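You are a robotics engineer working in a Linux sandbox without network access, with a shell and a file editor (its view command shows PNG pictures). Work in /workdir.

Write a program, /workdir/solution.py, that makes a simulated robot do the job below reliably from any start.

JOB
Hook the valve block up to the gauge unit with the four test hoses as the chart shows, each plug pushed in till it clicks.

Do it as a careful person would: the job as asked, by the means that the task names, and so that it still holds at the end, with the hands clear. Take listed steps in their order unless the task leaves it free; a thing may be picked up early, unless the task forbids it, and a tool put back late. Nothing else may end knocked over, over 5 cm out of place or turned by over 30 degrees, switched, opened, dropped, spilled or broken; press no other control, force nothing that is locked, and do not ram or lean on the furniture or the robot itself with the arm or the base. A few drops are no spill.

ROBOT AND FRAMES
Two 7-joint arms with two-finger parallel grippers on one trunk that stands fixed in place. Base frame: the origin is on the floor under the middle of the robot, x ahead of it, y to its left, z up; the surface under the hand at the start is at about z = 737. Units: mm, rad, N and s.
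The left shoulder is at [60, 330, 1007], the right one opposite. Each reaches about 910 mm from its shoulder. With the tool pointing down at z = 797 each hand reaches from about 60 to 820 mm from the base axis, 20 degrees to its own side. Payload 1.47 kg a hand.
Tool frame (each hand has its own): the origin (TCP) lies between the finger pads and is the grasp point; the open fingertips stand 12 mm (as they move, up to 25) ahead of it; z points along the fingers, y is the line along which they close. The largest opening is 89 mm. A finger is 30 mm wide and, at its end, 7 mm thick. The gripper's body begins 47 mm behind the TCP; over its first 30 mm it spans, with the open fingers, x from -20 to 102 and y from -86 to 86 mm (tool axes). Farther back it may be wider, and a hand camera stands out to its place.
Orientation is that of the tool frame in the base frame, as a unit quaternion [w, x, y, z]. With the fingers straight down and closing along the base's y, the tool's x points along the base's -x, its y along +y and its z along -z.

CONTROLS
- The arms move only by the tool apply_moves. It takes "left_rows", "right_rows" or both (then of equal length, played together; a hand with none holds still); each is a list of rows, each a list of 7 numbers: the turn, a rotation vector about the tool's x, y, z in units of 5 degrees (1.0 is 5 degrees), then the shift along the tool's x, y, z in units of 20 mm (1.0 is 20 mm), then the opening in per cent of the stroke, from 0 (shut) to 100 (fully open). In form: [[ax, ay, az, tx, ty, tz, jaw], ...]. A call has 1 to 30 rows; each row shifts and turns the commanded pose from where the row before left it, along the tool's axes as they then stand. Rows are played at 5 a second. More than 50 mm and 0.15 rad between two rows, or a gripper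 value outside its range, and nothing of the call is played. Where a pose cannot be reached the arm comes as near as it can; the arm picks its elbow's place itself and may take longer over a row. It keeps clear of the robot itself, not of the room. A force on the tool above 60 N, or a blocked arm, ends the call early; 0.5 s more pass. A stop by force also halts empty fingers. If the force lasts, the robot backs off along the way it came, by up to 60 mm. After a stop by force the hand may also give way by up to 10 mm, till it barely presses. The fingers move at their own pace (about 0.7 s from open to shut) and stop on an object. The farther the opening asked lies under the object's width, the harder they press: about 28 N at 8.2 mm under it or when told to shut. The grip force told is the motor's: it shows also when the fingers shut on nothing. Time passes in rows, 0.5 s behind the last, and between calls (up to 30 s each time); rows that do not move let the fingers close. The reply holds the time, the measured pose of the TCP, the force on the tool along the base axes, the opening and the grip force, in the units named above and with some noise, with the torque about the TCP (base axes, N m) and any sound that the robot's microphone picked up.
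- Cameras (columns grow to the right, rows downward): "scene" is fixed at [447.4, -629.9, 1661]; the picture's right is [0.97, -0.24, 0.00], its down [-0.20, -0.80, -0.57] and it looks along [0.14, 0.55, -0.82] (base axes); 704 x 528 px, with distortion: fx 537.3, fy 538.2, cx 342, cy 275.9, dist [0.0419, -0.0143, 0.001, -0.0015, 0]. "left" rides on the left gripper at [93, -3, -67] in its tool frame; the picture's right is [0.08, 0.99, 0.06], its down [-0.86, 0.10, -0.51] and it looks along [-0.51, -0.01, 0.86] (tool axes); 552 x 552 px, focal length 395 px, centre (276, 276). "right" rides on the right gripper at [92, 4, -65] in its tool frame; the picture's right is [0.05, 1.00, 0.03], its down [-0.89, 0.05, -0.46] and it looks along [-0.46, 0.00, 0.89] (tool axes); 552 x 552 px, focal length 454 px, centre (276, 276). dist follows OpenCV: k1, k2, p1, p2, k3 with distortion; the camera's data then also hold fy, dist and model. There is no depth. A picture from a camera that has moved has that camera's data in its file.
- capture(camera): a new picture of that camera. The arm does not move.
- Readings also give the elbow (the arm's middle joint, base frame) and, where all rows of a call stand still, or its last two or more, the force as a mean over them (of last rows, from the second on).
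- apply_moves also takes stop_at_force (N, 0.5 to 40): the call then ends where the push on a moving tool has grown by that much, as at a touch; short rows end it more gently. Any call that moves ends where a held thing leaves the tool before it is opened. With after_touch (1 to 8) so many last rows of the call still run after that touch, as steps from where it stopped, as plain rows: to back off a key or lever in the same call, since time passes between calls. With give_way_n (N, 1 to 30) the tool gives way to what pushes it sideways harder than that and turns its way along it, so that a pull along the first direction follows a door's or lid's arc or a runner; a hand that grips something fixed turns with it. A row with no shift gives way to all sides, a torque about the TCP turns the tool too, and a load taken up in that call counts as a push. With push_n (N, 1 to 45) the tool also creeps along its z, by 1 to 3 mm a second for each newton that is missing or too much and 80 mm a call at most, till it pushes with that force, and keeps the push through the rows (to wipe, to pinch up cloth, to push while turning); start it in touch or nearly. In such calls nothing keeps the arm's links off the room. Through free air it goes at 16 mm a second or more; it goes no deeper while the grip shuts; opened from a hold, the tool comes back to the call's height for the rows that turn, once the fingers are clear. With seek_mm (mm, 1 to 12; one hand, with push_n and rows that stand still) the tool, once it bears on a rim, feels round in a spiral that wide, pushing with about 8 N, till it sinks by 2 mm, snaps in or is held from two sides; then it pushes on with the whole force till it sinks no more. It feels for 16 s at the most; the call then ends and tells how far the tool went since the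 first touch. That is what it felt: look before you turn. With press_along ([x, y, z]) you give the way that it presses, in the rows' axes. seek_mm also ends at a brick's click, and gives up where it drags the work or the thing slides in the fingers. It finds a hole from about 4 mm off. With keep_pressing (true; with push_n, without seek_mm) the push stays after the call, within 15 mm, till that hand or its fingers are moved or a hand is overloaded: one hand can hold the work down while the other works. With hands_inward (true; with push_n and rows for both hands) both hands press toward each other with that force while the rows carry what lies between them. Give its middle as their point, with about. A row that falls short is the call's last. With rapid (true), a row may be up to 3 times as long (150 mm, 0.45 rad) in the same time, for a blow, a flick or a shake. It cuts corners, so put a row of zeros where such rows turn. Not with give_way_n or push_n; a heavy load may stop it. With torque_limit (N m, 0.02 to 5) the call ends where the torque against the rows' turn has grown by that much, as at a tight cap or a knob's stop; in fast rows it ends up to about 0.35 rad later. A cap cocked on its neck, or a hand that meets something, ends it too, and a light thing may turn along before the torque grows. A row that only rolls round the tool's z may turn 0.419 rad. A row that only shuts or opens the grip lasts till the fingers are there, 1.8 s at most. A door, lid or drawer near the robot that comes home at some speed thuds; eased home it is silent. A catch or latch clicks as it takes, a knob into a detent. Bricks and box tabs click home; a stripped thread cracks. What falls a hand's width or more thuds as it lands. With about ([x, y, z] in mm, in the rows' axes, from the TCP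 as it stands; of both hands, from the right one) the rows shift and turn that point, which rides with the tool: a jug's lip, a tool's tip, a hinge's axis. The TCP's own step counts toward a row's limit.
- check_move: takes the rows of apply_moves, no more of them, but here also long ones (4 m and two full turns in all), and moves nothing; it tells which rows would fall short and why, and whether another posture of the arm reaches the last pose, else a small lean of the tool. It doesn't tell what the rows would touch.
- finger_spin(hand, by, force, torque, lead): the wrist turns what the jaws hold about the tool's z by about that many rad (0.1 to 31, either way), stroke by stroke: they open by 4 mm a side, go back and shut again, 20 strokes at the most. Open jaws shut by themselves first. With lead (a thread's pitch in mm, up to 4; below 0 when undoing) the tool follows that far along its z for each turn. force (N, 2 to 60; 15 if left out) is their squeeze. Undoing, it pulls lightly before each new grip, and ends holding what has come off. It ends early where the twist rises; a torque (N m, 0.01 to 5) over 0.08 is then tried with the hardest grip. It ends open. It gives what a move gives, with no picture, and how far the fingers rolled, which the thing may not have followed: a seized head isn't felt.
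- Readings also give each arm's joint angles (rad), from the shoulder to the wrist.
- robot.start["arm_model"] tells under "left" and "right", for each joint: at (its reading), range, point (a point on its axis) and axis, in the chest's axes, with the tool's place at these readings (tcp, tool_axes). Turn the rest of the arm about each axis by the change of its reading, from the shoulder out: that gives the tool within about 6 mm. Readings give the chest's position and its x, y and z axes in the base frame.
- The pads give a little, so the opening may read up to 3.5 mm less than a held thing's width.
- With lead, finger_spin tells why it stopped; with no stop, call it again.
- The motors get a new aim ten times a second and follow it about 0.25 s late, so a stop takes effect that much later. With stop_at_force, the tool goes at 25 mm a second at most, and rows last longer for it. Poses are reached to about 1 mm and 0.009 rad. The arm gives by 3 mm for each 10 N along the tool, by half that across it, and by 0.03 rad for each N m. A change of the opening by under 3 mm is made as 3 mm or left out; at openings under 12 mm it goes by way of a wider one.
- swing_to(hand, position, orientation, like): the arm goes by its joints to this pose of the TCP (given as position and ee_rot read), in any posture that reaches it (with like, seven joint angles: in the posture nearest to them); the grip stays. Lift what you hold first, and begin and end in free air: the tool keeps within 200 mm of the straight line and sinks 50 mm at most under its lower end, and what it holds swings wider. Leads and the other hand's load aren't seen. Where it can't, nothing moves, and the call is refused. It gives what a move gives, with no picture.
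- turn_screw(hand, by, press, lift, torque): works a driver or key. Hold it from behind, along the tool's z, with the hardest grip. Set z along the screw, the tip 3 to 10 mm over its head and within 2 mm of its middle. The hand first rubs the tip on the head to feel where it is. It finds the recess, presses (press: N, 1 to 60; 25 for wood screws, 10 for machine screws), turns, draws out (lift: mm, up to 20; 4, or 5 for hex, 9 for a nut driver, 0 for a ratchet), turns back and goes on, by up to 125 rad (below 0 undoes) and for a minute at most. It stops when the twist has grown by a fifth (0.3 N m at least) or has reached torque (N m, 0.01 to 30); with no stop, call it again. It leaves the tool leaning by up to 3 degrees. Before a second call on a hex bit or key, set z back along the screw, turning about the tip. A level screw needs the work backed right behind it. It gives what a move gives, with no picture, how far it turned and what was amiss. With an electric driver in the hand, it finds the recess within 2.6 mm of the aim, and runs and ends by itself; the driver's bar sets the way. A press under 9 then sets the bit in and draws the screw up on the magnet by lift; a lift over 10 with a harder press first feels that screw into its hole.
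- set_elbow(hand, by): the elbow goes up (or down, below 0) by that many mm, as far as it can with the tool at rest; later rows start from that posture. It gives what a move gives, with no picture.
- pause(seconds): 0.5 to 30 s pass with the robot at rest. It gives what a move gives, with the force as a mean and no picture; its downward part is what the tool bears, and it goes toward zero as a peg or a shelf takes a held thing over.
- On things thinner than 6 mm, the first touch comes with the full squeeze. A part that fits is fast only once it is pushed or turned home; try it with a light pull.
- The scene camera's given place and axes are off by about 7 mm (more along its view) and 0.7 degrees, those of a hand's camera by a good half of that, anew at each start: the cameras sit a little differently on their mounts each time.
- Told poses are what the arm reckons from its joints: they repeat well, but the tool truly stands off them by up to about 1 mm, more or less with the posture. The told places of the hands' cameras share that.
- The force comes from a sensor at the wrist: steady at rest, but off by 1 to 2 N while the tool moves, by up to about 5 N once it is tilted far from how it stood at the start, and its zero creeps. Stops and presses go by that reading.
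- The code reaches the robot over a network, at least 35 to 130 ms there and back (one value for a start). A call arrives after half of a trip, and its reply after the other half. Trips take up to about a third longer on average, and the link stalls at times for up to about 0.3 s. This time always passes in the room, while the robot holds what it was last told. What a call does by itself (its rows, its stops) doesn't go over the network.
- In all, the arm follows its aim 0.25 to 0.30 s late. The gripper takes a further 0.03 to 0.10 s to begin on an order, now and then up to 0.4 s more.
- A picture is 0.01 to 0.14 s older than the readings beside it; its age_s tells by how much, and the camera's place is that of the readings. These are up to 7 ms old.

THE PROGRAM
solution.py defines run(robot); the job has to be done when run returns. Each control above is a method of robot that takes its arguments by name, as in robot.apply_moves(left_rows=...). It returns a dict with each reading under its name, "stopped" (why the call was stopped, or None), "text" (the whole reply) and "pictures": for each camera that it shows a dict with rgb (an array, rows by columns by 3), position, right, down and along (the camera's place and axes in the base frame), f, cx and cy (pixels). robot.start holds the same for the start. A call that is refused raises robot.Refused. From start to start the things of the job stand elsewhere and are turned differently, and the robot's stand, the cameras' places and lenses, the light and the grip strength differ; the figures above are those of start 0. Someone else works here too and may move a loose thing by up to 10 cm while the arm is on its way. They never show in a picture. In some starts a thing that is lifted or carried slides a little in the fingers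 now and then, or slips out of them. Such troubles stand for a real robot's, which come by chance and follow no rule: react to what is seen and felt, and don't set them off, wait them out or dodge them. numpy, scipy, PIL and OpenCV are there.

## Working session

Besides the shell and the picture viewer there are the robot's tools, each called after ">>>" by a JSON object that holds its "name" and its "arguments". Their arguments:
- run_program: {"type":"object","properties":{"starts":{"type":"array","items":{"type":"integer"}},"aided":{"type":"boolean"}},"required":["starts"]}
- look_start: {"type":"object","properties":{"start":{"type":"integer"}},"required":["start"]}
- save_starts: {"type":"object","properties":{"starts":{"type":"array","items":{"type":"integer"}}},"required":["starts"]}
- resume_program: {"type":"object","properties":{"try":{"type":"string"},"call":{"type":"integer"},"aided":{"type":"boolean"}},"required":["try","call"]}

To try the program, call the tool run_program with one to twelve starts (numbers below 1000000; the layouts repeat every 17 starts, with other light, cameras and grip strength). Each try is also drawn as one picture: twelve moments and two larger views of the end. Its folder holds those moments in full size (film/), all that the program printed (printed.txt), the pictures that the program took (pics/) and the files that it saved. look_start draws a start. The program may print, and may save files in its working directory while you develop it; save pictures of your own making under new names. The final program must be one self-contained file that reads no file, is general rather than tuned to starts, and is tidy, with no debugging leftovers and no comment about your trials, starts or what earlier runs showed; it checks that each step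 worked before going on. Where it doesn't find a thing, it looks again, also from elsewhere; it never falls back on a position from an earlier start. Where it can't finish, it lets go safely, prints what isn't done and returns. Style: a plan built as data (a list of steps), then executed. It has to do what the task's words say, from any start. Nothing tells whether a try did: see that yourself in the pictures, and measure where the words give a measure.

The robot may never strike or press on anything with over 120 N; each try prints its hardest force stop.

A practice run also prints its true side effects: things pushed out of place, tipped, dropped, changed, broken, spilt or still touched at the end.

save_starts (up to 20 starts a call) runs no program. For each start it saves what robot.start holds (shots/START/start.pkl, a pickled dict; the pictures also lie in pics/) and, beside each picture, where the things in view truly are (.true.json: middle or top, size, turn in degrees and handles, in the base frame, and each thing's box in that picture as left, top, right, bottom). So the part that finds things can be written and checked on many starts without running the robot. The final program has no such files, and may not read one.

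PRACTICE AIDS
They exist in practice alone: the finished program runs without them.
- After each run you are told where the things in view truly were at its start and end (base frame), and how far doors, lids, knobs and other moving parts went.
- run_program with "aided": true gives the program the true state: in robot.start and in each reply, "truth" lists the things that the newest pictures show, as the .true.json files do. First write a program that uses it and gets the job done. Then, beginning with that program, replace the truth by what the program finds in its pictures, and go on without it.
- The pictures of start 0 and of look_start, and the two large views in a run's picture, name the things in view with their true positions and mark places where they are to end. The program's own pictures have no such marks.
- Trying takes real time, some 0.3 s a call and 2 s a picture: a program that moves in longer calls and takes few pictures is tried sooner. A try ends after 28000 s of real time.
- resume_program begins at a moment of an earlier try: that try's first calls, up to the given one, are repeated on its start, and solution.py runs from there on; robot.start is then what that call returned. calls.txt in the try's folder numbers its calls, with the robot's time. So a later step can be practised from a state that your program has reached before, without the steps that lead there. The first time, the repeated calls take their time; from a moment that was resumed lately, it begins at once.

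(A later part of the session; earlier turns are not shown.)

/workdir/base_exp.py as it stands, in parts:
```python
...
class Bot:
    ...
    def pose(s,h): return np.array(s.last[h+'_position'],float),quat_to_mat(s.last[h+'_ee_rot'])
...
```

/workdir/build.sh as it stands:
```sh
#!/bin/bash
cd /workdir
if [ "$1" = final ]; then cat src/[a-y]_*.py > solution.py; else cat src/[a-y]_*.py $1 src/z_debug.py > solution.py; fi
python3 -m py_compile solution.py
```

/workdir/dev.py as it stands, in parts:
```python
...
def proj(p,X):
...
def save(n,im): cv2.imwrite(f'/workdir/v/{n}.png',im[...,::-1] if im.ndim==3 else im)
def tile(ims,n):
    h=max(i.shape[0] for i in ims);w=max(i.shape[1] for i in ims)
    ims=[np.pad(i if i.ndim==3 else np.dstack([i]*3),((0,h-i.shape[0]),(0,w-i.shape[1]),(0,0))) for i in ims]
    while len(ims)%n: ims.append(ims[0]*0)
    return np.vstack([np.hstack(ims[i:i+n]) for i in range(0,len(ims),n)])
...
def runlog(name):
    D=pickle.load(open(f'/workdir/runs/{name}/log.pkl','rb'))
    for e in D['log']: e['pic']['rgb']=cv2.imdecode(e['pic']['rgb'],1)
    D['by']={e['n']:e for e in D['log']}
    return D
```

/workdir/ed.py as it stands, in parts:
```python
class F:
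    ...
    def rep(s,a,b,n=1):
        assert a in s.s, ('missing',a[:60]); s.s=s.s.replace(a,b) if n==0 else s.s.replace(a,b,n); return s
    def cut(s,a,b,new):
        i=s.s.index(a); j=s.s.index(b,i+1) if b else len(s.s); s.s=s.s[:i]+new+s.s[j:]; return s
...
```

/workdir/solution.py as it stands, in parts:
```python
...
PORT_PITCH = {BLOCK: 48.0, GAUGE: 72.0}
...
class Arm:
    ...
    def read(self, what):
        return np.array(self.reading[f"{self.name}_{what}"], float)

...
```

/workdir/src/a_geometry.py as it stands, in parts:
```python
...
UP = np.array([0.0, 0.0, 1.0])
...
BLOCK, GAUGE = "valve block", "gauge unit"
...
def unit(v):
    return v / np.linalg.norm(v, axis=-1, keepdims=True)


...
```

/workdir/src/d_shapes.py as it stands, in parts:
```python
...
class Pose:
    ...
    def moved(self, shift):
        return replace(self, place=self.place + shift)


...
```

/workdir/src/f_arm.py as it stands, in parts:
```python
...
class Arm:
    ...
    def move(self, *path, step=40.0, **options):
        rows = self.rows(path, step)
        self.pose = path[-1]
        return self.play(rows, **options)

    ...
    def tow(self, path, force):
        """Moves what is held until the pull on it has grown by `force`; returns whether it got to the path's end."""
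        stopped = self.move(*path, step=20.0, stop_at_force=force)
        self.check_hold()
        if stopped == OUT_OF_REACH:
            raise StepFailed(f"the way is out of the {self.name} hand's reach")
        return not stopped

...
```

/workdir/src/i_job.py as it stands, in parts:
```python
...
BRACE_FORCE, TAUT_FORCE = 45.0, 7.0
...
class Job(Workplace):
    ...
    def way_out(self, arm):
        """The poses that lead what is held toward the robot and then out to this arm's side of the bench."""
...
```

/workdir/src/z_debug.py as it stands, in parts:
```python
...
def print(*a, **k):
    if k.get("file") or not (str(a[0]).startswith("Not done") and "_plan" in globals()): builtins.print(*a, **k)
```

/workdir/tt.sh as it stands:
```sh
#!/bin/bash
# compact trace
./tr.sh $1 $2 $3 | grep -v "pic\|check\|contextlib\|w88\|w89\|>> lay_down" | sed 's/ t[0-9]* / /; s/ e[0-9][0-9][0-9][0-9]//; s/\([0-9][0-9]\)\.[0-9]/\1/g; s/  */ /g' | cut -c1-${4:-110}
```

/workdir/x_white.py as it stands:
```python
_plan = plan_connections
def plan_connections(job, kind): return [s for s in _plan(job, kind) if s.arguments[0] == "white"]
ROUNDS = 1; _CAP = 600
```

```bash
cd /workdir && cat src/h_workplace.py; ls runs | tail -30; cat tr.sh
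```

```text
# ---------------------------------------------------------------- the workplace

class Workplace:
    """What has been seen of the bench, and the moves that keep clear of what stands on it.

    A hose end is named (colour, unit). It is `entered` while it may be in its port, `seated` once it has clicked.
    """

    def __init__(self, robot):
        self.robot = robot
        self.arms = {kind: Arm(robot, HAND_OF[kind]) for kind in (BLOCK, GAUGE)}
        for kind, arm in self.arms.items():
            arm.other = self.arms[OTHER[kind]]
        self.start_height = min(arm.pose.place[2] for arm in self.arms.values())
        self.panels, self.labels, self.wiring, self.loose = {}, {}, {}, {}
        self.entered, self.seated = set(), set()
        self.edge, self.first_places, self.gauge_lost = None, {}, False

    @property
    def scale(self):
        return float(np.mean([panel.scale for panel in self.panels.values()])) if self.panels else 1.0

    @property
    def bench(self):
        return float(np.mean([panel.bench for panel in self.panels.values()]))

    def unit_boxes(self):
        """The two units and the plugs that sit in them."""
        boxes = [box for panel in self.panels.values() for box in unit_boxes(panel)]
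        for colour, kind in self.entered:
            panel = self.panels[kind]
            boxes.append(Box(panel.port(self.wiring[colour, kind]), panel.yaw,
                             self.scale * np.array([-45, -8, -8]), self.scale * np.array([0, 8, 8])))
        return boxes

    def obstacles(self):
        """The units, the chart behind them and the furniture beyond the bench's right edge."""
        back = max(panel.middle[0] for panel in self.panels.values()) + 125
        boxes = [Box(np.array([back, 0, self.bench]), 0.0, np.array([0, -500, 0]), np.array([200, 300, 500]))]
        if self.edge:
            boxes += [Box(*self.edge, np.array([-500, -500, 0]), np.array([500, -gap, height]))
                      for gap, height in ((8, 165), (50, 320), (140, 450))]
        return self.unit_boxes() + boxes

    def on_bench(self, points, slack=0.0):
        """Whether points lie well within the bench's edges."""
        right = self.edge[0][1] + 10 if self.edge else self.panels[GAUGE].middle[1] - 260
        left = self.panels[BLOCK].middle[1] + 205
        return (points[..., 0] > BENCH_FRONT - slack) & (right - slack < points[..., 1]) & (points[..., 1] < left + slack)

    def clear(self, path, opening, margin=8.0):
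        return clearance(self.obstacles(), poses_along(path, 15.0, 8.0), opening) > margin

    def raised(self, pose):
        """The pose lifted until all of the hand is above the units."""
        lowest = (pose.place + hand_points(30) @ pose.axes.T)[:, 2].min()
        return pose.moved(UP * max(0.0, self.bench + 190 - lowest)) if self.panels else pose

    def travel(self, arm, goal):
        """Moves the empty hand, wide open: straight if that is clear, else over everything."""
        if arm.opening < STROKE:
            arm.go(self.raised(arm.pose))
            arm.opening = STROKE
        if self.panels and not self.clear([arm.pose, goal], arm.opening, 15.0):
            arm.go(self.raised(arm.pose), self.raised(goal), goal)
        else:
            arm.go(goal)

    def park(self, arm):
        rest = Pose(np.array([420.0, arm.shoulder[1], self.start_height]), 90.0 * arm.side)
        if np.linalg.norm(arm.pose.place - rest.place) > 5:
            arm.move(self.raised(arm.pose))
            arm.opening = STROKE
            arm.rest(rest)

    def call(self, kind):
        """The arm that serves a unit, with the other one out of its way."""
        self.park(self.arms[OTHER[kind]])
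        return self.arms[kind]

    def front_views(self, kind):
        """Pictures toward a unit's face, or toward its side of the bench, from one place after another."""
        arm = self.call(kind)
        x, y = self.panels[kind].middle[:2] if kind in self.panels else (730.0, 150.0 * arm.side)
        for back, outward, pitch in ((270, 0, 30), (290, 120, 30), (290, -120, 30), (350, 0, 35), (230, 50, 25)):
            goal = Pose(np.array([x - back, y + outward * arm.side, arm.shoulder[2] - 45.0]), 4.0 * arm.side, pitch)
            self.travel(arm, goal)
            yield arm.look()

    def search_unit(self, kind):
        """Looks along the bench until it sees all four ports of a unit."""
        for view in self.front_views(kind):
            panel = panel_by_labels(view, self.panels[kind]) if self.gauge_lost else find_panel(view, kind, self.scale)
            if panel:
                return view, panel
        raise StepFailed(f"the {kind} was not found")

    def measure_unit(self, kind):
        """Measures a unit from several sides, which also tells how the camera sits on its hand."""
        arm = self.arms[kind]
        view, panel = self.search_unit(kind)
        sightings = [(view, track_panel(view, panel)[1])]
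        self.labels[kind] = label_glyphs(view, panel)
        for distance, *angles in ((250, 12, 30, 0), (290, 40, 28, 0), (300, 70, 5, -42), (290, 15, 6, 0), (390, 20, 18, 0)):
            arm.go(arm.viewpoint(panel.middle + 20 * UP, distance, *angles))
            view = arm.look()
            tracked, seen = track_panel(view, panel, 20.0)
            if len(seen) >= 6:
                sightings.append((view, seen))
                panel = tracked
        panel, mount, error = calibrate(panel, sightings)
        if len(sightings) < 4 or error > 2.0:
            raise StepFailed(f"the views of the {kind} do not agree")
        self.panels[kind], self.first_places[kind], arm.mount = panel, panel.middle, mount

    def follow_gauge(self, view):
        """The gauge unit stands loose, so its place is measured anew from its ports."""
        panel, seen = track_panel(view, self.panels[GAUGE], 14.0, (30.0, 0.1, 2.0))
        self.gauge_lost = len(seen) < 2
        if not self.gauge_lost:
            self.panels[GAUGE] = panel

    def watch_gauge(self, view):
        """Checks in a view from above that the gauge unit's yellow top is still where it was."""
        panel = self.panels[GAUGE]
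        top = plane_grid(panel.middle + panel.scale * (42 * panel.inward + 100 * UP),
                         panel.scale * panel.rightward, panel.scale * panel.inward, 144, 36, 4.0)
        shown = view.shows(top, 2) & (view.sample(top, view.fingers) < 0.01)
        if shown.sum() > 150 and is_yellow(view.sample(top))[shown].mean() < 0.85:
            self.gauge_lost = True

    def find_gauge(self):
        view, self.panels[GAUGE] = self.search_unit(GAUGE)
        self.follow_gauge(view)
        if self.gauge_lost:
            raise StepFailed("the gauge unit's ports were not found")

    def read_chart(self):
        arm = self.call(GAUGE)
        middle = np.mean([panel.middle for panel in self.panels.values()], axis=0)
        for back, aside, up, pitch in ((200, -20, 315, 50), (230, -70, 350, 45), (230, 40, 330, 52), (170, -20, 290, 55)):
            self.travel(arm, Pose(middle + [-back, aside, up], -4.0, pitch))
            chart = find_chart(arm.look())
            self.wiring = chart and match_chart(chart, self.labels)
            if self.wiring:
                return
        raise StepFailed("the chart could not be read")

    def bench_map(self, arm, middle, half_size):
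        view = arm.look()
        self.watch_gauge(view)
        hidden = view.fingers | cover(view, [box.corners() for box in self.unit_boxes()], 1)
        return BenchMap(view, hidden, np.append(middle[:2], self.bench + PLUG_RADIUS * self.scale), half_size, self.scale)

    def overview(self, arm, middle, distance=470.0, pitch=-20.0):
        """The map of the bench about a point, seen from high above."""
        middle = np.append(middle[:2], self.bench)
        pose = self.raised(arm.viewpoint(middle, distance, 90.0, pitch))
        poses = (pose.moved(step * np.array([-4.0, -10.0 * arm.side, 4.0])) for step in range(25))
        pose = next((pose for pose in poses if clearance(self.obstacles(), [pose], STROKE) > 16), None)
        if pose is None:
            raise StepFailed("there is no room to look from")
        self.travel(arm, pose)
        return self.bench_map(arm, middle, (0.66 * distance,) * 2)

    def overviews(self, kind):
        """Maps of a unit's side of the bench, from one place after another."""
        if self.gauge_lost:
            self.find_gauge()
        arm = self.call(kind)
        for back, outward, pitch in ((160, 80, -20), (70, 130, -12), (320, 60, -20),
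                                     (330, -190, -24), (150, -120, -24), (240, 170, -12)):
            yield self.overview(arm, self.panels[kind].middle + [-back, outward * arm.side, 0], pitch=pitch)

    def survey_hoses(self, kind):
        """Notes where the loose plugs on a unit's side lie, and where the bench ends."""
        wanted = {(colour, kind) for colour in COLOURS} - self.entered
        for bench_map in itertools.islice(self.overviews(kind), 3):
            if kind == GAUGE and not self.edge:
                self.edge = bench_map.right_edge(self.panels[GAUGE].port(3)[1] - 60)
            for key in sorted(wanted):
                plugs = self.own_plugs(bench_map, *key, SURE_PLUG)
                if plugs:
                    self.loose[key] = plugs[0]
                    wanted.remove(key)
            if not wanted and (self.edge or kind == BLOCK):
                return

    def last_seen(self, colour, kind):
        """The plug of a hose end as it sits in its port or was last seen, or None."""
        if (colour, kind) not in self.entered:
            return self.loose.get((colour, kind))
        panel = self.panels[kind]
        return Plug(colour, panel.port(self.wiring[colour, kind]) - (TIP - NIPPLE) * self.scale * panel.inward, panel.inward)

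    def own_plugs(self, bench_map, colour, kind, least):
        """The plugs in a map that may be the end of a hose that belongs to a unit, likeliest first."""
        side = self.arms[kind].side
        sure = [plug for each in COLOURS for plug in bench_map.plugs(each) if plug.score > SURE_PLUG]
        plugs = [plug for plug in bench_map.plugs(colour) if plug.score > SURE_PLUG
                 or plug.score > least and all(np.linalg.norm(plug.middle - other.middle) > 25 for other in sure)]
        plugs, other = [plug for plug in plugs if self.on_bench(plug.middle, 40.0)], OTHER[kind]
        if (colour, other) in self.entered:
            return plugs
        if len(plugs) > 1 and plugs[1].score > SURE_PLUG:
            self.loose[colour, other], own = sorted(plugs[:2], key=lambda plug: side * plug.middle[1])
            return [own]
        border = (self.panels[BLOCK].port(3)[1] + self.panels[GAUGE].port(0)[1]) / 2
        end = self.last_seen(colour, other)
        return [plug for plug in plugs if (side * (plug.middle[1] - border) > 0 if end is None
                                           else np.linalg.norm(plug.middle - end.middle) > 60)]

    def examine(self, arm, guess):
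        """Looks at a plug from close above; returns it with the map, or None where it is no plug."""
        bench_map = self.overview(arm, guess.middle, 300.0, -24.0)
        for plug in bench_map.plugs(guess.colour):
            if plug.score > LIKELY_PLUG and np.linalg.norm(plug.middle - guess.middle) < (130 if plug.score > SURE_PLUG else 15):
                fitted = fit_sleeve(bench_map.view, plug, self.scale, (1.5, 1.5, 0.5, 4, 1))
                if plug.score > SURE_PLUG or fitted.score > 0.7:
                    return fitted, bench_map
        return None

    def follow_hose(self, colour, kind, maps):
        """Traces a hose from its end at a unit, from one map into the next, for as far as it shows on the bench."""
        maps = [next(self.overviews(kind)), *maps]
        for plug in self.own_plugs(maps[0], colour, kind, SURE_PLUG)[:1]:
            self.loose[colour, kind] = plug
        plug = self.last_seen(colour, kind)
        hose = max((bench_map.hose_of(plug) for bench_map in maps), key=len) if plug else ()
        if len(hose) < 8:
            raise StepFailed(f"the {colour} hose was not found")
        for _ in range(3):
            onward = max((bench_map.trace(colour, hose[-3], hose[-3] - hose[-6]) for bench_map in maps), key=len)
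            hose = max(hose, np.concatenate([hose[:-3], onward]), key=len)
        return np.array([*hose[:8], *itertools.takewhile(lambda point: self.on_bench(point, 45.0), hose[8:])])

    def inspect(self, kind):
        """Returns the plugs that show in a unit's ports, by colour; an end whose port is empty counts as loose again."""
        arm, found = self.call(kind), {}
        unseen = {colour for colour in COLOURS if (colour, kind) in self.entered}
        for yaw, pitch in ((10, -8), (60, -12), (90, -20)):
            if not unseen:
                break
            if kind == GAUGE and self.gauge_lost:
                self.find_gauge()
            panel = self.panels[kind]
            self.travel(arm, self.raised(arm.viewpoint(panel.middle + (30 - 1.3 * yaw) * panel.inward, 380, yaw, pitch)))
            view = arm.look()
            self.watch_gauge(view)
            for colour in sorted(unseen):
                plug = fit_sleeve(view, self.last_seen(colour, kind), self.scale, (4, 2.5, 0.5, 2, 1))
                if plug.score > 0.55:
                    found[colour] = plug
                    unseen.remove(colour)
        for view in itertools.islice(self.front_views(kind), 2 if unseen else 0):
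            rings = measure_marks(view, self.panels[kind], 6.0)
            out = {(colour, kind) for colour in unseen if self.wiring[colour, kind] in rings}
            self.entered -= out
            self.seated -= out
        return found


026_start9
027_start20
027_start22
027_start24
027_start25
027_start27
027_start29
027_start30
027_start31
027_start33
027_start34
027_start35
027_start48
028_start14
028_start16
028_start31
028_start33
028_start50
028_start65
028_start67
028_start82
029_start14
030_start14
030_start16
030_start31
030_start33
030_start50
030_start65
030_start84
030_start99
#!/bin/bash
# tr.sh RUN FROM TO : calls of a trace
awk -v a=$2 -v b=$3 '{n=$1; gsub(/[\[\]]/,"",n); if(n+0>=a && n+0<=b) print }' runs/$1/trace.txt | sed 's/ q\[[^]]*\]//; s/stopped in row \([0-9]*\) ([a-z]* hand): the force on the tool changed.*/STOP\1/' | sed "s/ apply//; s/, / /g" | cut -c1-170
```

```bash
cd /workdir && grep -n ">> at_gauge\|!!\|>> draw_out\|>> free_hose" runs/030_start31/trace.txt | head -30; ./tt.sh 030_start31 45 100 120
```

```text
71:[63] >> draw_out (# white gauge unit)
84:[72] >> free_hose (# left)
87:[74] >> at_gauge_edge (# right)
136:[118] !! draw_out StepFailed('its plug has not come into the open')
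139:[120] >> draw_out (# white gauge unit)
152:[129] >> free_hose (# left)
156:[132] >> at_gauge_edge (# right)
167:[139] >> free_hose (# left)
171:[142] >> at_gauge_edge (# right)
180:[149] !! lay_down StepFailed('the hose holds the plug back')
181:[149] !! draw_out StepFailed('the hose holds the plug back')
187:[154] >> draw_out (# white gauge unit)
205:[167] >> free_hose (# left)
208:[169] >> at_gauge_edge (# right)
242:[198] !! draw_out StepFailed('its plug has not come into the open')
261:[210] >> free_hose (# left)
264:[212] >> at_gauge_edge (# right)
273:[219] !! lay_down StepFailed('the hose holds the plug back')
274:[219] !! connect StepFailed('the hose holds the plug back')
310:[244] >> free_hose (# left)
313:[246] >> at_gauge_edge (# right)
359:[281] >> free_hose (# left)
362:[283] >> at_gauge_edge (# right)
371:[290] !! lay_down StepFailed('the hose holds the plug back')
372:[290] !! connect StepFailed('the hose holds the plug back')
396:[308] !! insert RuntimeError('dev time cap')
397:[308] !! connect RuntimeError('dev time cap')
[56] == examine (Plug(white [ 722. -384 740] ax[ 10. -99. -0.] s0.95) #56)
[63] == choose_grip Grip(Pose([662 21 761] [-57. 22. 0.]) w22 b422 RELAY c142)
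[63] == grip_on_hose (Plug(white [ 683 -105 740] ax[ 3. -100. 0.] s0.00) Grip(Pose([662 21 761] [-57. 22. 0.]) w22 b422 
[63] >> draw_out (# white gauge unit)
[67] == examine (Plug(white [647 139 740] ax[-18. 98. -0.] s0.88) #67)
[68] == choose_grip Grip(Pose([647 139 757] [100 0. 0. ]) w23 b0 RELAY c45)
 69 l n11 [646 140 779] F[0.1 0.1 0.1] w22
 70 l n11 [646 140 757] F[0.0 -0.1 0.2] w22 STOP11
 71 l n3 [646 140 757] F[0.1 0.0 0.2] w17
 72 l n3 [646 139 778] F[0.0 -0.7 0.0] w17
[72] == take Plug(white [ 0.5 -0. 17] ax[-100. -0. 0.] s0.00)
[72] >> free_hose (# left)
 74 l n30 [433 11 800] F[3.5 -2.8 -0.9] w17 STOP18
[74] >> at_gauge_edge (# right)
 76 r n21 [644 -178 862] F[0.1 0.4 0.3] w0.0
 77 r n17 [681 -179 883] F[-10 1.8 -3.0] w0.0
 78 l n3 [471 -13 776] F[0.4 -0.3 0.0] w17
 79 l n30 [352 -33 808] F[1.8 -1.1 -0.7] w17 STOP11
 80 r n4 [684 -180 885] F[-10 2.1 -3.5] w0.0
 81 l n4 [401 -49 777] F[0.1 -0.2 -0.4] w17
 82 l n26 [345 -41 780] F[3.7 -2.4 -0.7] w17 STOP5
 83 r n5 [689 -181 888] F[-10 2.3 -3.5] w0.0
 84 l n3 [388 -55 776] F[0.0 0.0 -0.6] w17
 85 l n25 [301 -64 813] F[5.5 -3.0 -1.2] w17 STOP9
 86 r n5 [696 -181 894] F[-12 2.9 -1.5] w0.0
 87 l n4 [350 -72 776] F[-0.1 -0.2 -0.6] w17
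 88 l n23 [307 -61 778] F[3.4 -1.9 -0.6] w17 STOP4
 89 r n3 [699 -183 899] F[-13 1.6 5.7] w0.0
 90 l n3 [351 -74 776] F[-0.1 -0.2 -0.2] w17
 91 l n23 [304 -65 780] F[3.2 -1.8 -0.8] w17 STOP4
 92 r n30 [651 -179 865] F[0.3 0.3 0.3] w0.0
 93 r n4 [644 -178 862] F[0.2 0.3 0.2] w0.0
 94 r n3 [604 -174 861] F[0.3 0.1 0.0] w0.0
 95 r n3 [604 -174 948] F[0.3 0.4 0.1] w0.0
[96] == free_place Pose([423 11 758. ] [90. 0. 0.])
 97 l n11 [423 11 801] F[0.0 0.0 -0.2] w17
 98 l n2 [423 11 801] F[0.3 -0.2 -0.5] w17
 99 l n2 [422 12 774] F[0.1 0.1 -0.3] w17
 100 l n8 [423 12 758] F[-0.6 0.8 0.8] w17 STOP8
```

```bash
cd /workdir && ls runs/030_start31 runs/030_start31/film | head -40; cat dev.py | head -70; cat ev.sh
```

```text
runs/030_start31:
calls.txt
film
film.png
log.pkl
pics
printed.txt
solution.py
trace.txt

runs/030_start31/film:
00_0s.png
01_26s.png
02_52s.png
03_81s.png
04_103s.png
05_141s.png
06_189s.png
07_236s.png
08_294s.png
09_393s.png
10_487s.png
11_601s.png
import numpy as np,cv2,pickle,json
from scipy.spatial.transform import Rotation as Rot
np.set_printoptions(suppress=True,precision=2,linewidth=170)
def camR(p):
    M=np.array([p['right'],p['down'],p['along']],float).T
    u,_,v=np.linalg.svd(M); return u@v
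def proj(p,X):
    c=(np.asarray(X,float)-p['position'])@camR(p)
    x=c[...,0]/c[...,2];y=c[...,1]/c[...,2]
    if 'dist' in p:
        k1,k2,p1,p2,k3=p['dist'];r=x*x+y*y;g=1+k1*r+k2*r*r+k3*r**3
        x,y=x*g+2*p1*x*y+p2*(r+2*x*x),y*g+p1*(r+2*y*y)+2*p2*x*y
    uv=np.stack([x*p['f']+p['cx'],y*p.get('fy',p['f'])+p['cy']],-1)
    uv[c[...,2]<=0]=-1e4
    return uv
def ray(p,uv):
    d=camR(p)@np.array([(uv[0]-p['cx'])/p['f'],(uv[1]-p['cy'])/p['f'],1]);return d/np.linalg.norm(d)
def tri(obs):
    A=np.zeros((3,3));b=np.zeros(3)
    for p,uv in obs:
        d=ray(p,uv);M=np.eye(3)-np.outer(d,d);A+=M;b+=M@p['position']
    return np.linalg.solve(A,b)
def rect(p,o,u,v,ur,vr,res):
    a=np.arange(ur[0],ur[1],res);b=np.arange(vr[0],vr[1],res)
    X=np.asarray(o,float)+a[None,:,None]*np.asarray(u,float)+b[:,None,None]*np.asarray(v,float)
    uv=proj(p,X).astype(np.float32)
    return cv2.remap(p['rgb'],uv[...,0],uv[...,1],cv2.INTER_CUBIC)
def save(n,im): cv2.imwrite(f'/workdir/v/{n}.png',im[...,::-1] if im.ndim==3 else im)
def tile(ims,n):
    h=max(i.shape[0] for i in ims);w=max(i.shape[1] for i in ims)
    ims=[np.pad(i if i.ndim==3 else np.dstack([i]*3),((0,h-i.shape[0]),(0,w-i.shape[1]),(0,0))) for i in ims]
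    while len(ims)%n: ims.append(ims[0]*0)
    return np.vstack([np.hstack(ims[i:i+n]) for i in range(0,len(ims),n)])
def truth(i):
    T={}
    for c in ['scene','left','right']:
        for t in json.load(open(f'/workdir/shots/{i}/pics/000_{c}.true.json'))['things']:
            T[(t['name'],tuple(t.get('centre',[])))]=t
    return list(T.values())
def shot(i): return pickle.load(open(f'/workdir/shots/{i}/start.pkl','rb'))
S7=[1,2,5,6,7,8,10,11,13,14,15,16]
def log7(i):
    L=pickle.load(open(f'/workdir/runs/007_start{i}/log.pkl','rb'))
    T={}
    for t,c,r in L:
        for x in r['truth']: T[(x['name'],tuple(np.round(np.array(x['centre'])/5)))]=x
    return [r['pictures'][c] for t,c,r in L],list(T.values())
def runlog(name):
    D=pickle.load(open(f'/workdir/runs/{name}/log.pkl','rb'))
    for e in D['log']: e['pic']['rgb']=cv2.imdecode(e['pic']['rgb'],1)
    D['by']={e['n']:e for e in D['log']}
    return D
#!/bin/bash
# ev.sh RUN : main events
grep -E '^\[.*(>> connect|!!|choose_grip|free_place|finish|grip_on_hose|sits_well False|>> push_by)' runs/$1/trace.txt | grep -v '!! connect.*\(close on\|slipped\|free place\)' | sed 's/StepFailed//; s/Grip(Pose//; s/  */ /g; s/>> push_by_shoulder.*/shoulder/' | cut -c1-${2:-130}
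```

```bash
cd /workdir && python3 -c "
from dev import *
D=runlog('030_start31')
print([ (e['n'],e['hand'][0]) for e in D['log']])
for e in D['log']:
    T=[(t['name'][:5],t['centre'],t.get('yaw'),t.get('tilt')) for t in (e['truth'] or []) if t['name']=='gauge unit' or t['name']=='white hose plug' and t['centre'][1]<-200]
    if e['n']>40: print(e['n'],T)
" | cut -c1-200 | head -50; cat runs/030_start31/printed.txt | head
```

```text
[(4, 'l'), (6, 'l'), (8, 'l'), (10, 'l'), (12, 'l'), (14, 'l'), (18, 'r'), (20, 'r'), (22, 'r'), (24, 'r'), (26, 'r'), (28, 'r'), (30, 'r'), (32, 'r'), (34, 'r'), (36, 'r'), (40, 'l'), (44, 'r'), (46,
44 [('white', [724.0, -397.0, 743.0], 148.0, 99), ('gauge', [744.0, -186.0, 810.0], -96.0, 1)]
46 [('gauge', [744.0, -186.0, 810.0], -96.0, 1)]
48 [('white', [724.0, -397.0, 743.0], 148.0, 99)]
50 []
52 [('gauge', [744.0, -186.0, 810.0], -96.0, 1)]
54 [('white', [724.0, -397.0, 743.0], 148.0, 99), ('gauge', [744.0, -186.0, 810.0], -96.0, 1)]
56 [('white', [724.0, -397.0, 743.0], 148.0, 99), ('gauge', [744.0, -186.0, 810.0], -96.0, 1)]
60 [('white', [724.0, -397.0, 743.0], 148.0, 99), ('gauge', [744.0, -186.0, 810.0], -96.0, 1)]
65 [('white', [724.0, -397.0, 743.0], 148.0, 99), ('gauge', [744.0, -186.0, 810.0], -96.0, 1)]
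67 [('white', [724.0, -397.0, 743.0], 148.0, 99), ('gauge', [744.0, -186.0, 810.0], -96.0, 1)]
106 [('white', [716.0, -367.0, 740.0], 159.0, 92), ('gauge', [768.0, -188.0, 809.0], -100.0, 0)]
110 [('white', [716.0, -367.0, 740.0], 159.0, 92)]
114 [('white', [716.0, -367.0, 740.0], 159.0, 92), ('gauge', [768.0, -188.0, 809.0], -100.0, 0)]
116 [('gauge', [768.0, -188.0, 809.0], -100.0, 0)]
118 [('white', [716.0, -367.0, 740.0], 159.0, 92)]
122 [('white', [716.0, -367.0, 740.0], 159.0, 92)]
124 [('white', [716.0, -367.0, 740.0], 159.0, 92), ('gauge', [768.0, -188.0, 809.0], -100.0, 0)]
156 [('white', [715.0, -367.0, 740.0], 159.0, 92), ('gauge', [767.0, -188.0, 809.0], -100.0, 0)]
160 [('white', [715.0, -367.0, 740.0], 159.0, 92)]
162 [('white', [715.0, -367.0, 740.0], 159.0, 92)]
186 [('white', [715.0, -367.0, 740.0], 159.0, 92), ('gauge', [768.0, -188.0, 809.0], -100.0, 0)]
190 [('white', [715.0, -367.0, 740.0], 159.0, 92)]
194 [('white', [715.0, -367.0, 740.0], 159.0, 92), ('gauge', [768.0, -188.0, 809.0], -100.0, 0)]
196 [('gauge', [768.0, -188.0, 809.0], -100.0, 0)]
198 [('white', [715.0, -367.0, 740.0], 159.0, 92)]
202 [('white', [715.0, -367.0, 740.0], 159.0, 92)]
204 [('white', [715.0, -367.0, 740.0], 159.0, 92), ('gauge', [768.0, -188.0, 809.0], -100.0, 0)]
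225 [('white', [715.0, -367.0, 740.0], 159.0, 92), ('gauge', [767.0, -188.0, 809.0], -100.0, 0)]
229 [('white', [715.0, -367.0, 740.0], 159.0, 92)]
231 [('white', [715.0, -367.0, 740.0], 159.0, 92)]
233 [('white', [715.0, -367.0, 740.0], 159.0, 92)]
235 [('white', [715.0, -367.0, 740.0], 159.0, 92), ('gauge', [767.0, -188.0, 809.0], -100.0, 0)]
243 [('white', [715.0, -367.0, 740.0], 159.0, 92), ('gauge', [767.0, -188.0, 809.0], -100.0, 0)]
262 [('white', [715.0, -367.0, 740.0], 159.0, 92), ('gauge', [767.0, -188.0, 809.0], -100.0, 0)]
267 [('white', [715.0, -367.0, 740.0], 159.0, 92)]
269 [('white', [715.0, -367.0, 740.0], 159.0, 92)]
271 [('white', [715.0, -367.0, 740.0], 159.0, 92), ('gauge', [767.0, -188.0, 809.0], -100.0, 0)]
280 [('white', [715.0, -367.0, 740.0], 159.0, 92), ('gauge', [767.0, -188.0, 809.0], -100.0, 0)]
297 [('white', [715.0, -367.0, 740.0], 159.0, 92), ('gauge', [767.0, -188.0, 809.0], -100.0, 0)]
301 [('white', [715.0, -367.0, 740.0], 159.0, 92)]
303 [('white', [715.0, -367.0, 740.0], 159.0, 92), ('gauge', [767.0, -188.0, 809.0], -100.0, 0)]
draw_out('white', 'gauge unit'): its plug has not come into the open
draw_out('white', 'gauge unit'): the hose holds the plug back
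draw_out('white', 'gauge unit'): its plug has not come into the open
connect('white', 'valve block', 2): the hose holds the plug back
connect('white', 'valve block', 2): the hose holds the plug back
DEV CAP
real 870s cpu 43s
```

View /workdir/runs/030_start31/film.png

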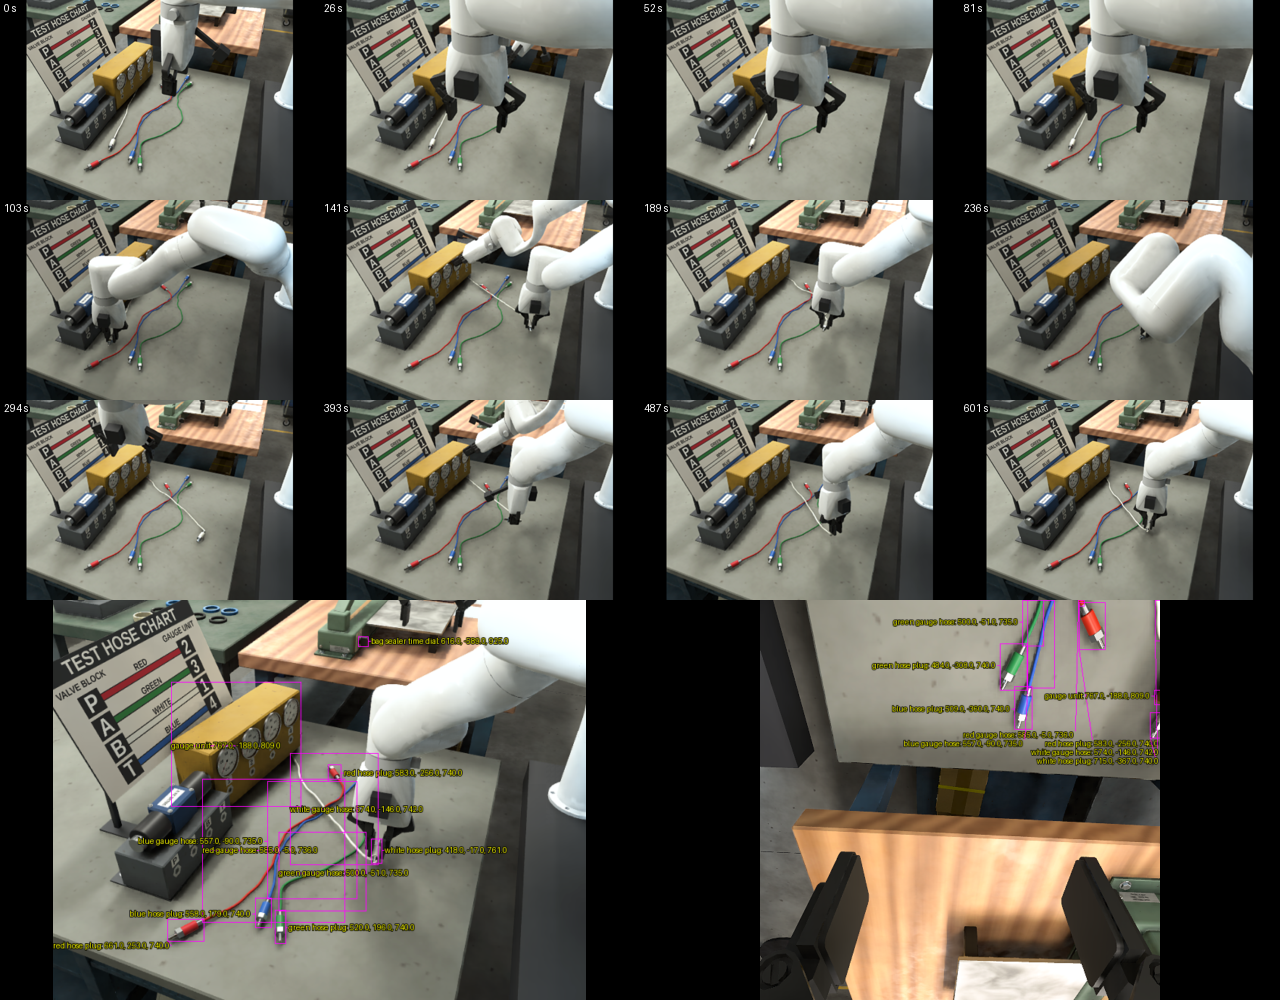

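```bash
cd /workdir && python3 -c "
from dev import *
D=runlog('030_start31')
ims=[]
for n in (44,56,106,114,116,118):
    p=D['by'][n]['pic']
    uv=proj(p,np.array([[700,-335,742.]]))[0]
    x,y=int(uv[0]),int(uv[1]); im=np.pad(p['rgb'],((100,100),(100,100),(0,0)))
    x=np.clip(x,0,551);y=np.clip(y,0,551)
    ims.append(cv2.resize(im[y+10:y+190,x+10:x+190],None,fx=2.4,fy=2.4,interpolation=cv2.INTER_CUBIC))
    print(n,p['position'])
save('corner31',tile(ims,3))
"
```

```text
44 [ 525.5 -139.9 1186.8]
56 [ 704.  -324.  1055.3]
106 [ 308.4 -179.3  974.5]
114 [ 547.8 -140.5 1187.3]
116 [ 637.2 -128.5 1166.3]
118 [ 387.4 -119.9 1186. ]
```

View /workdir/v/corner31.png

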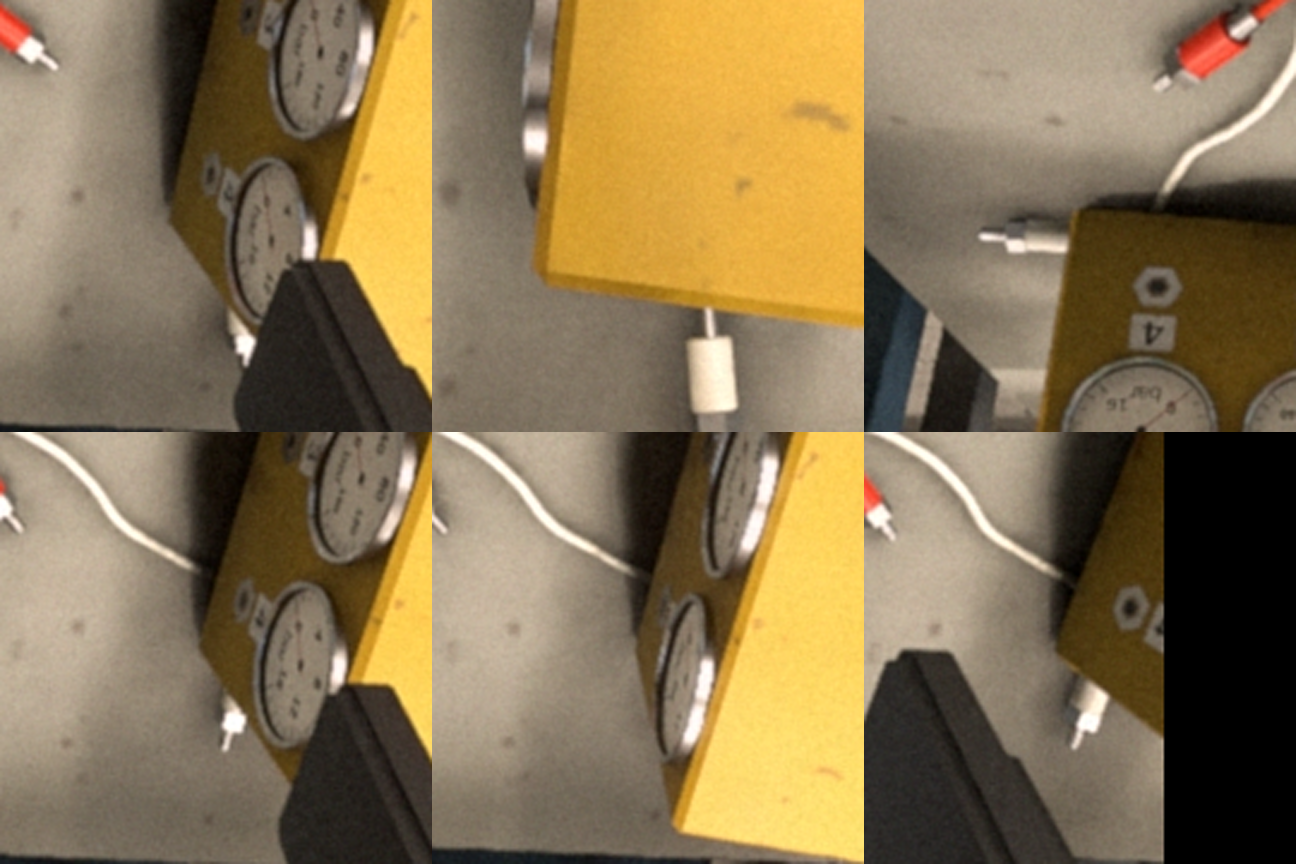

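```bash
cd /workdir && cp -r src bak/src_030 && cat > e15.py <<'EOF'
from ed import F
f = F('i')
f.cut('''    def free_hose(self, arm):''', '''    @contextlib.contextmanager
    def at_gauge_edge''', '''    def haul(self, arm, way):
        """Pulls what is held along a way for as long as its hose gives; returns what is left of the way."""
        for _ in range(4):
            before = arm.pose.place
            if arm.tow(way, 1.3 * TAUT_FORCE):
                return []
            way = way_from(arm.pose, way)
            if np.linalg.norm(arm.pose.place - before) < 25:
                break
        return way

    def free_hose(self, arm):
        """Draws a caught hose toward the robot. If it sticks, the other hand tilts the gauge unit off it bit by bit.

        The taut hose keeps the unit's foot from sliding, but rises with it; once slack, it drops out.
        """
        way = self.way_out(arm)
        if not way or arm.tow(way, TAUT_FORCE):
            return
        way = way_from(arm.pose, way)
        with self.at_gauge_edge(arm.other) as tilts:
            for tilt in tilts:
                arm.other.move(tilt, step=3.0)
                low = [pose.moved((self.bench + 45 - pose.place[2]) * UP) for pose in way[:3]]
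                toward = unit((self.panels[GAUGE].middle - arm.pose.place) * [1, 1, 0])
                arm.tow([low[0].moved(50 * toward)], 2 * TAUT_FORCE)
                way = self.haul(arm, low + way[3:])
                if not way:
                    return

''')
f.rep('''        spot, arc = panel.middle + 88 * self.scale * UP, unit(panel.inward + 0.6 * UP)
''', '''        spot = panel.middle + self.scale * (88 * UP - 55 * arm.side * panel.rightward)
        arc = unit(panel.inward + 0.6 * UP)
''')
f.rep("for reach in (24, 28, 34, 40, 46)", "for reach in (2, 26, 33, 40, 46)")
f.rep('''class Job(Workplace):''', '''def way_from(pose, way):
    """What is left of a way from its point nearest to a pose."""
    return way[np.argmin([np.linalg.norm((each.place - pose.place)[:2]) for each in way]):]


class Job(Workplace):''')
f.save()
EOF
python3 e15.py && cat ed.py && grep -n "def unit_boxes" -A14 src/d_shapes.py && sed -n '/def haul/,/def free_place/p' src/i_job.py
```

```text
class F:
    def __init__(s,n):
        import glob; s.p=glob.glob(f'/workdir/src/{n}_*.py')[0]; s.s=open(s.p).read()
    def rep(s,a,b,n=1):
        assert a in s.s, ('missing',a[:60]); s.s=s.s.replace(a,b) if n==0 else s.s.replace(a,b,n); return s
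    def cut(s,a,b,new):
        i=s.s.index(a); j=s.s.index(b,i+1) if b else len(s.s); s.s=s.s[:i]+new+s.s[j:]; return s
    def save(s): open(s.p,'w').write(s.s)
101:def unit_boxes(panel):
102-    foot = np.append(panel.middle[:2], panel.bench)
103-    return [Box(foot, panel.yaw, panel.scale * np.array(low), panel.scale * np.array(high))
104-            for low, high in UNIT_BOXES[panel.kind]]
105-
106-
107-def clearance(boxes, poses, opening):
108-    """The least distance between the boxes and a hand at any of the poses."""
109-    points = np.concatenate([pose.place + hand_points(round(opening)) @ pose.axes.T for pose in poses])
110-    return min(box.distance(points).min() for box in boxes)
111-
112-
113-def cover(view, solids, margin):
114-    """The pixels that convex solids, each given by its corners, take up in a picture."""
115-    mask = np.zeros(view.rgb.shape[:2], np.uint8)
    def haul(self, arm, way):
        """Pulls what is held along a way for as long as its hose gives; returns what is left of the way."""
        for _ in range(4):
            before = arm.pose.place
            if arm.tow(way, 1.3 * TAUT_FORCE):
                return []
            way = way_from(arm.pose, way)
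            if np.linalg.norm(arm.pose.place - before) < 25:
                break
        return way

    def free_hose(self, arm):
        """Draws a caught hose toward the robot. If it sticks, the other hand tilts the gauge unit off it bit by bit.

        The taut hose keeps the unit's foot from sliding, but rises with it; once slack, it drops out.
        """
        way = self.way_out(arm)
        if not way or arm.tow(way, TAUT_FORCE):
            return
        way = way_from(arm.pose, way)
        with self.at_gauge_edge(arm.other) as tilts:
            for tilt in tilts:
                arm.other.move(tilt, step=3.0)
                low = [pose.moved((self.bench + 45 - pose.place[2]) * UP) for pose in way[:3]]
                toward = unit((self.panels[GAUGE].middle - arm.pose.place) * [1, 1, 0])
                arm.tow([low[0].moved(50 * toward)], 2 * TAUT_FORCE)
                way = self.haul(arm, low + way[3:])
                if not way:
                    return

    @contextlib.contextmanager
    def at_gauge_edge(self, arm):
        """Brings a hand to the gauge unit's upper front edge and gives the poses that lean the unit back by a few degrees.

        They end before the unit could slide far from its place. Afterwards the hand eases it down again.
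        """
        panel = self.panels[GAUGE]
        spot = panel.middle + self.scale * (88 * UP - 55 * arm.side * panel.rightward)
        arc = unit(panel.inward + 0.6 * UP)
        touch = Pose(spot, arm.wrist_yaw(yaw_of(arm.shoulder - spot)), -55.0)
        hand = hand_points(0) @ touch.axes.T
        touch = touch.moved(-hand[np.argmax(hand @ panel.inward)])
        way = [self.raised(touch.moved(-25 * arc - 40 * panel.inward)), touch.moved(-25 * arc)]
        if not arm.can_follow(*way, touch):
            yield []
            return
        arm.opening = 0.0
        arm.go(*way)
        self.gauge_lost = True
        try:
            yield [touch.moved(reach * arc) for reach in (2, 26, 33, 40, 46)
                   if (panel.middle + reach * arc - self.first_places[GAUGE]) @ panel.inward < 42]
        finally:
            arm.move(way[-1], step=2.0)
            arm.shift(-40 * panel.inward, step=20.0)
            self.park(arm)

    def free_place(self, kind, plug, grip, overview):
```

```bash
cd /workdir && grep -n "PITCH\|PORT_" src/b_ports.py src/a_geometry.py src/d_shapes.py | head; sed -n 1,50p src/a_geometry.py
```

```text
src/b_ports.py:21:        return self.middle[2] - PORT_HEIGHT[self.kind] * self.scale
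src/b_ports.py:24:        return self.middle + (index - 1.5) * PORT_PITCH[self.kind] * self.scale * self.rightward
src/b_ports.py:145:        steps = (ends[0, 1] - ends[1, 1]) / (PORT_PITCH[kind] * scale)
src/a_geometry.py:28:PORT_PITCH = {BLOCK: 48.0, GAUGE: 72.0}
src/a_geometry.py:29:PORT_HEIGHT = {BLOCK: 42.0, GAUGE: 43.0}
"""Connects the valve block to the gauge unit with the four test hoses, as the chart shows.

The hand cameras find the ports, read the chart and find the plugs. From that a plan is
built as a list of steps and then executed. Lengths are in mm, angles in degrees.
"""
import contextlib
import functools
import itertools
from dataclasses import dataclass, replace

import cv2
import numpy as np
from scipy import ndimage
from scipy.optimize import least_squares, linear_sum_assignment
from scipy.spatial import cKDTree
from scipy.spatial.transform import Rotation

UP = np.array([0.0, 0.0, 1.0])
AHEAD = np.array([1.0, 0.0, 0.0])
LEFT = np.array([0.0, 1.0, 0.0])
COLOURS = ("red", "green", "blue", "white")
BLOCK, GAUGE = "valve block", "gauge unit"
OTHER = {BLOCK: GAUGE, GAUGE: BLOCK}
HAND_OF = {BLOCK: "left", GAUGE: "right"}
SIDE_OF = {"left": 1.0, "right": -1.0}

# Shapes of the things at scale 1; the scale itself is measured.
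PORT_PITCH = {BLOCK: 48.0, GAUGE: 72.0}
PORT_HEIGHT = {BLOCK: 42.0, GAUGE: 43.0}
LABEL_RISE = {BLOCK: 22.2, GAUGE: 22.0}
LABEL_SIZE = (18.0, 16.0)
RING_FLATS = (18.0, 10.0)
PLUG_RADIUS = 7.0
SLEEVE, NUT, NIPPLE, FERRULE = 24.0, 10.0, 11.0, 10.0
TIP, TAIL = SLEEVE / 2 + NUT + NIPPLE, SLEEVE / 2 + FERRULE
HOSE_RADIUS, HOSE_LENGTH = 2.4, 510.0

STROKE = 88.7
# Nearer to the robot than this, a thing may hang over the bench's front edge.
BENCH_FRONT = 255.0


class StepFailed(Exception):
    """A step did not have the effect that it was meant to have."""


# ---------------------------------------------------------------- geometry

def unit(v):
    return v / np.linalg.norm(v, axis=-1, keepdims=True)
```

```bash
cd /workdir && python3 - <<'EOF'
from ed import F
f=F('i')
f.rep("88 * UP - 55 * arm.side * panel.rightward", "88 * UP - arm.side * PORT_PITCH[GAUGE] * panel.rightward")
f.rep('''"""Brings a hand to the gauge unit's upper front edge and gives the poses that lean the unit back by a few degrees.
''','''"""Brings a hand to the gauge unit's upper edge, between two dials, and gives the poses that lean it back a little.
''')
f.save()
EOF
./build.sh x_white.py && python3 -c "import ast;ast.parse(open('solution.py').read())"
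```

```text
(no output)
```

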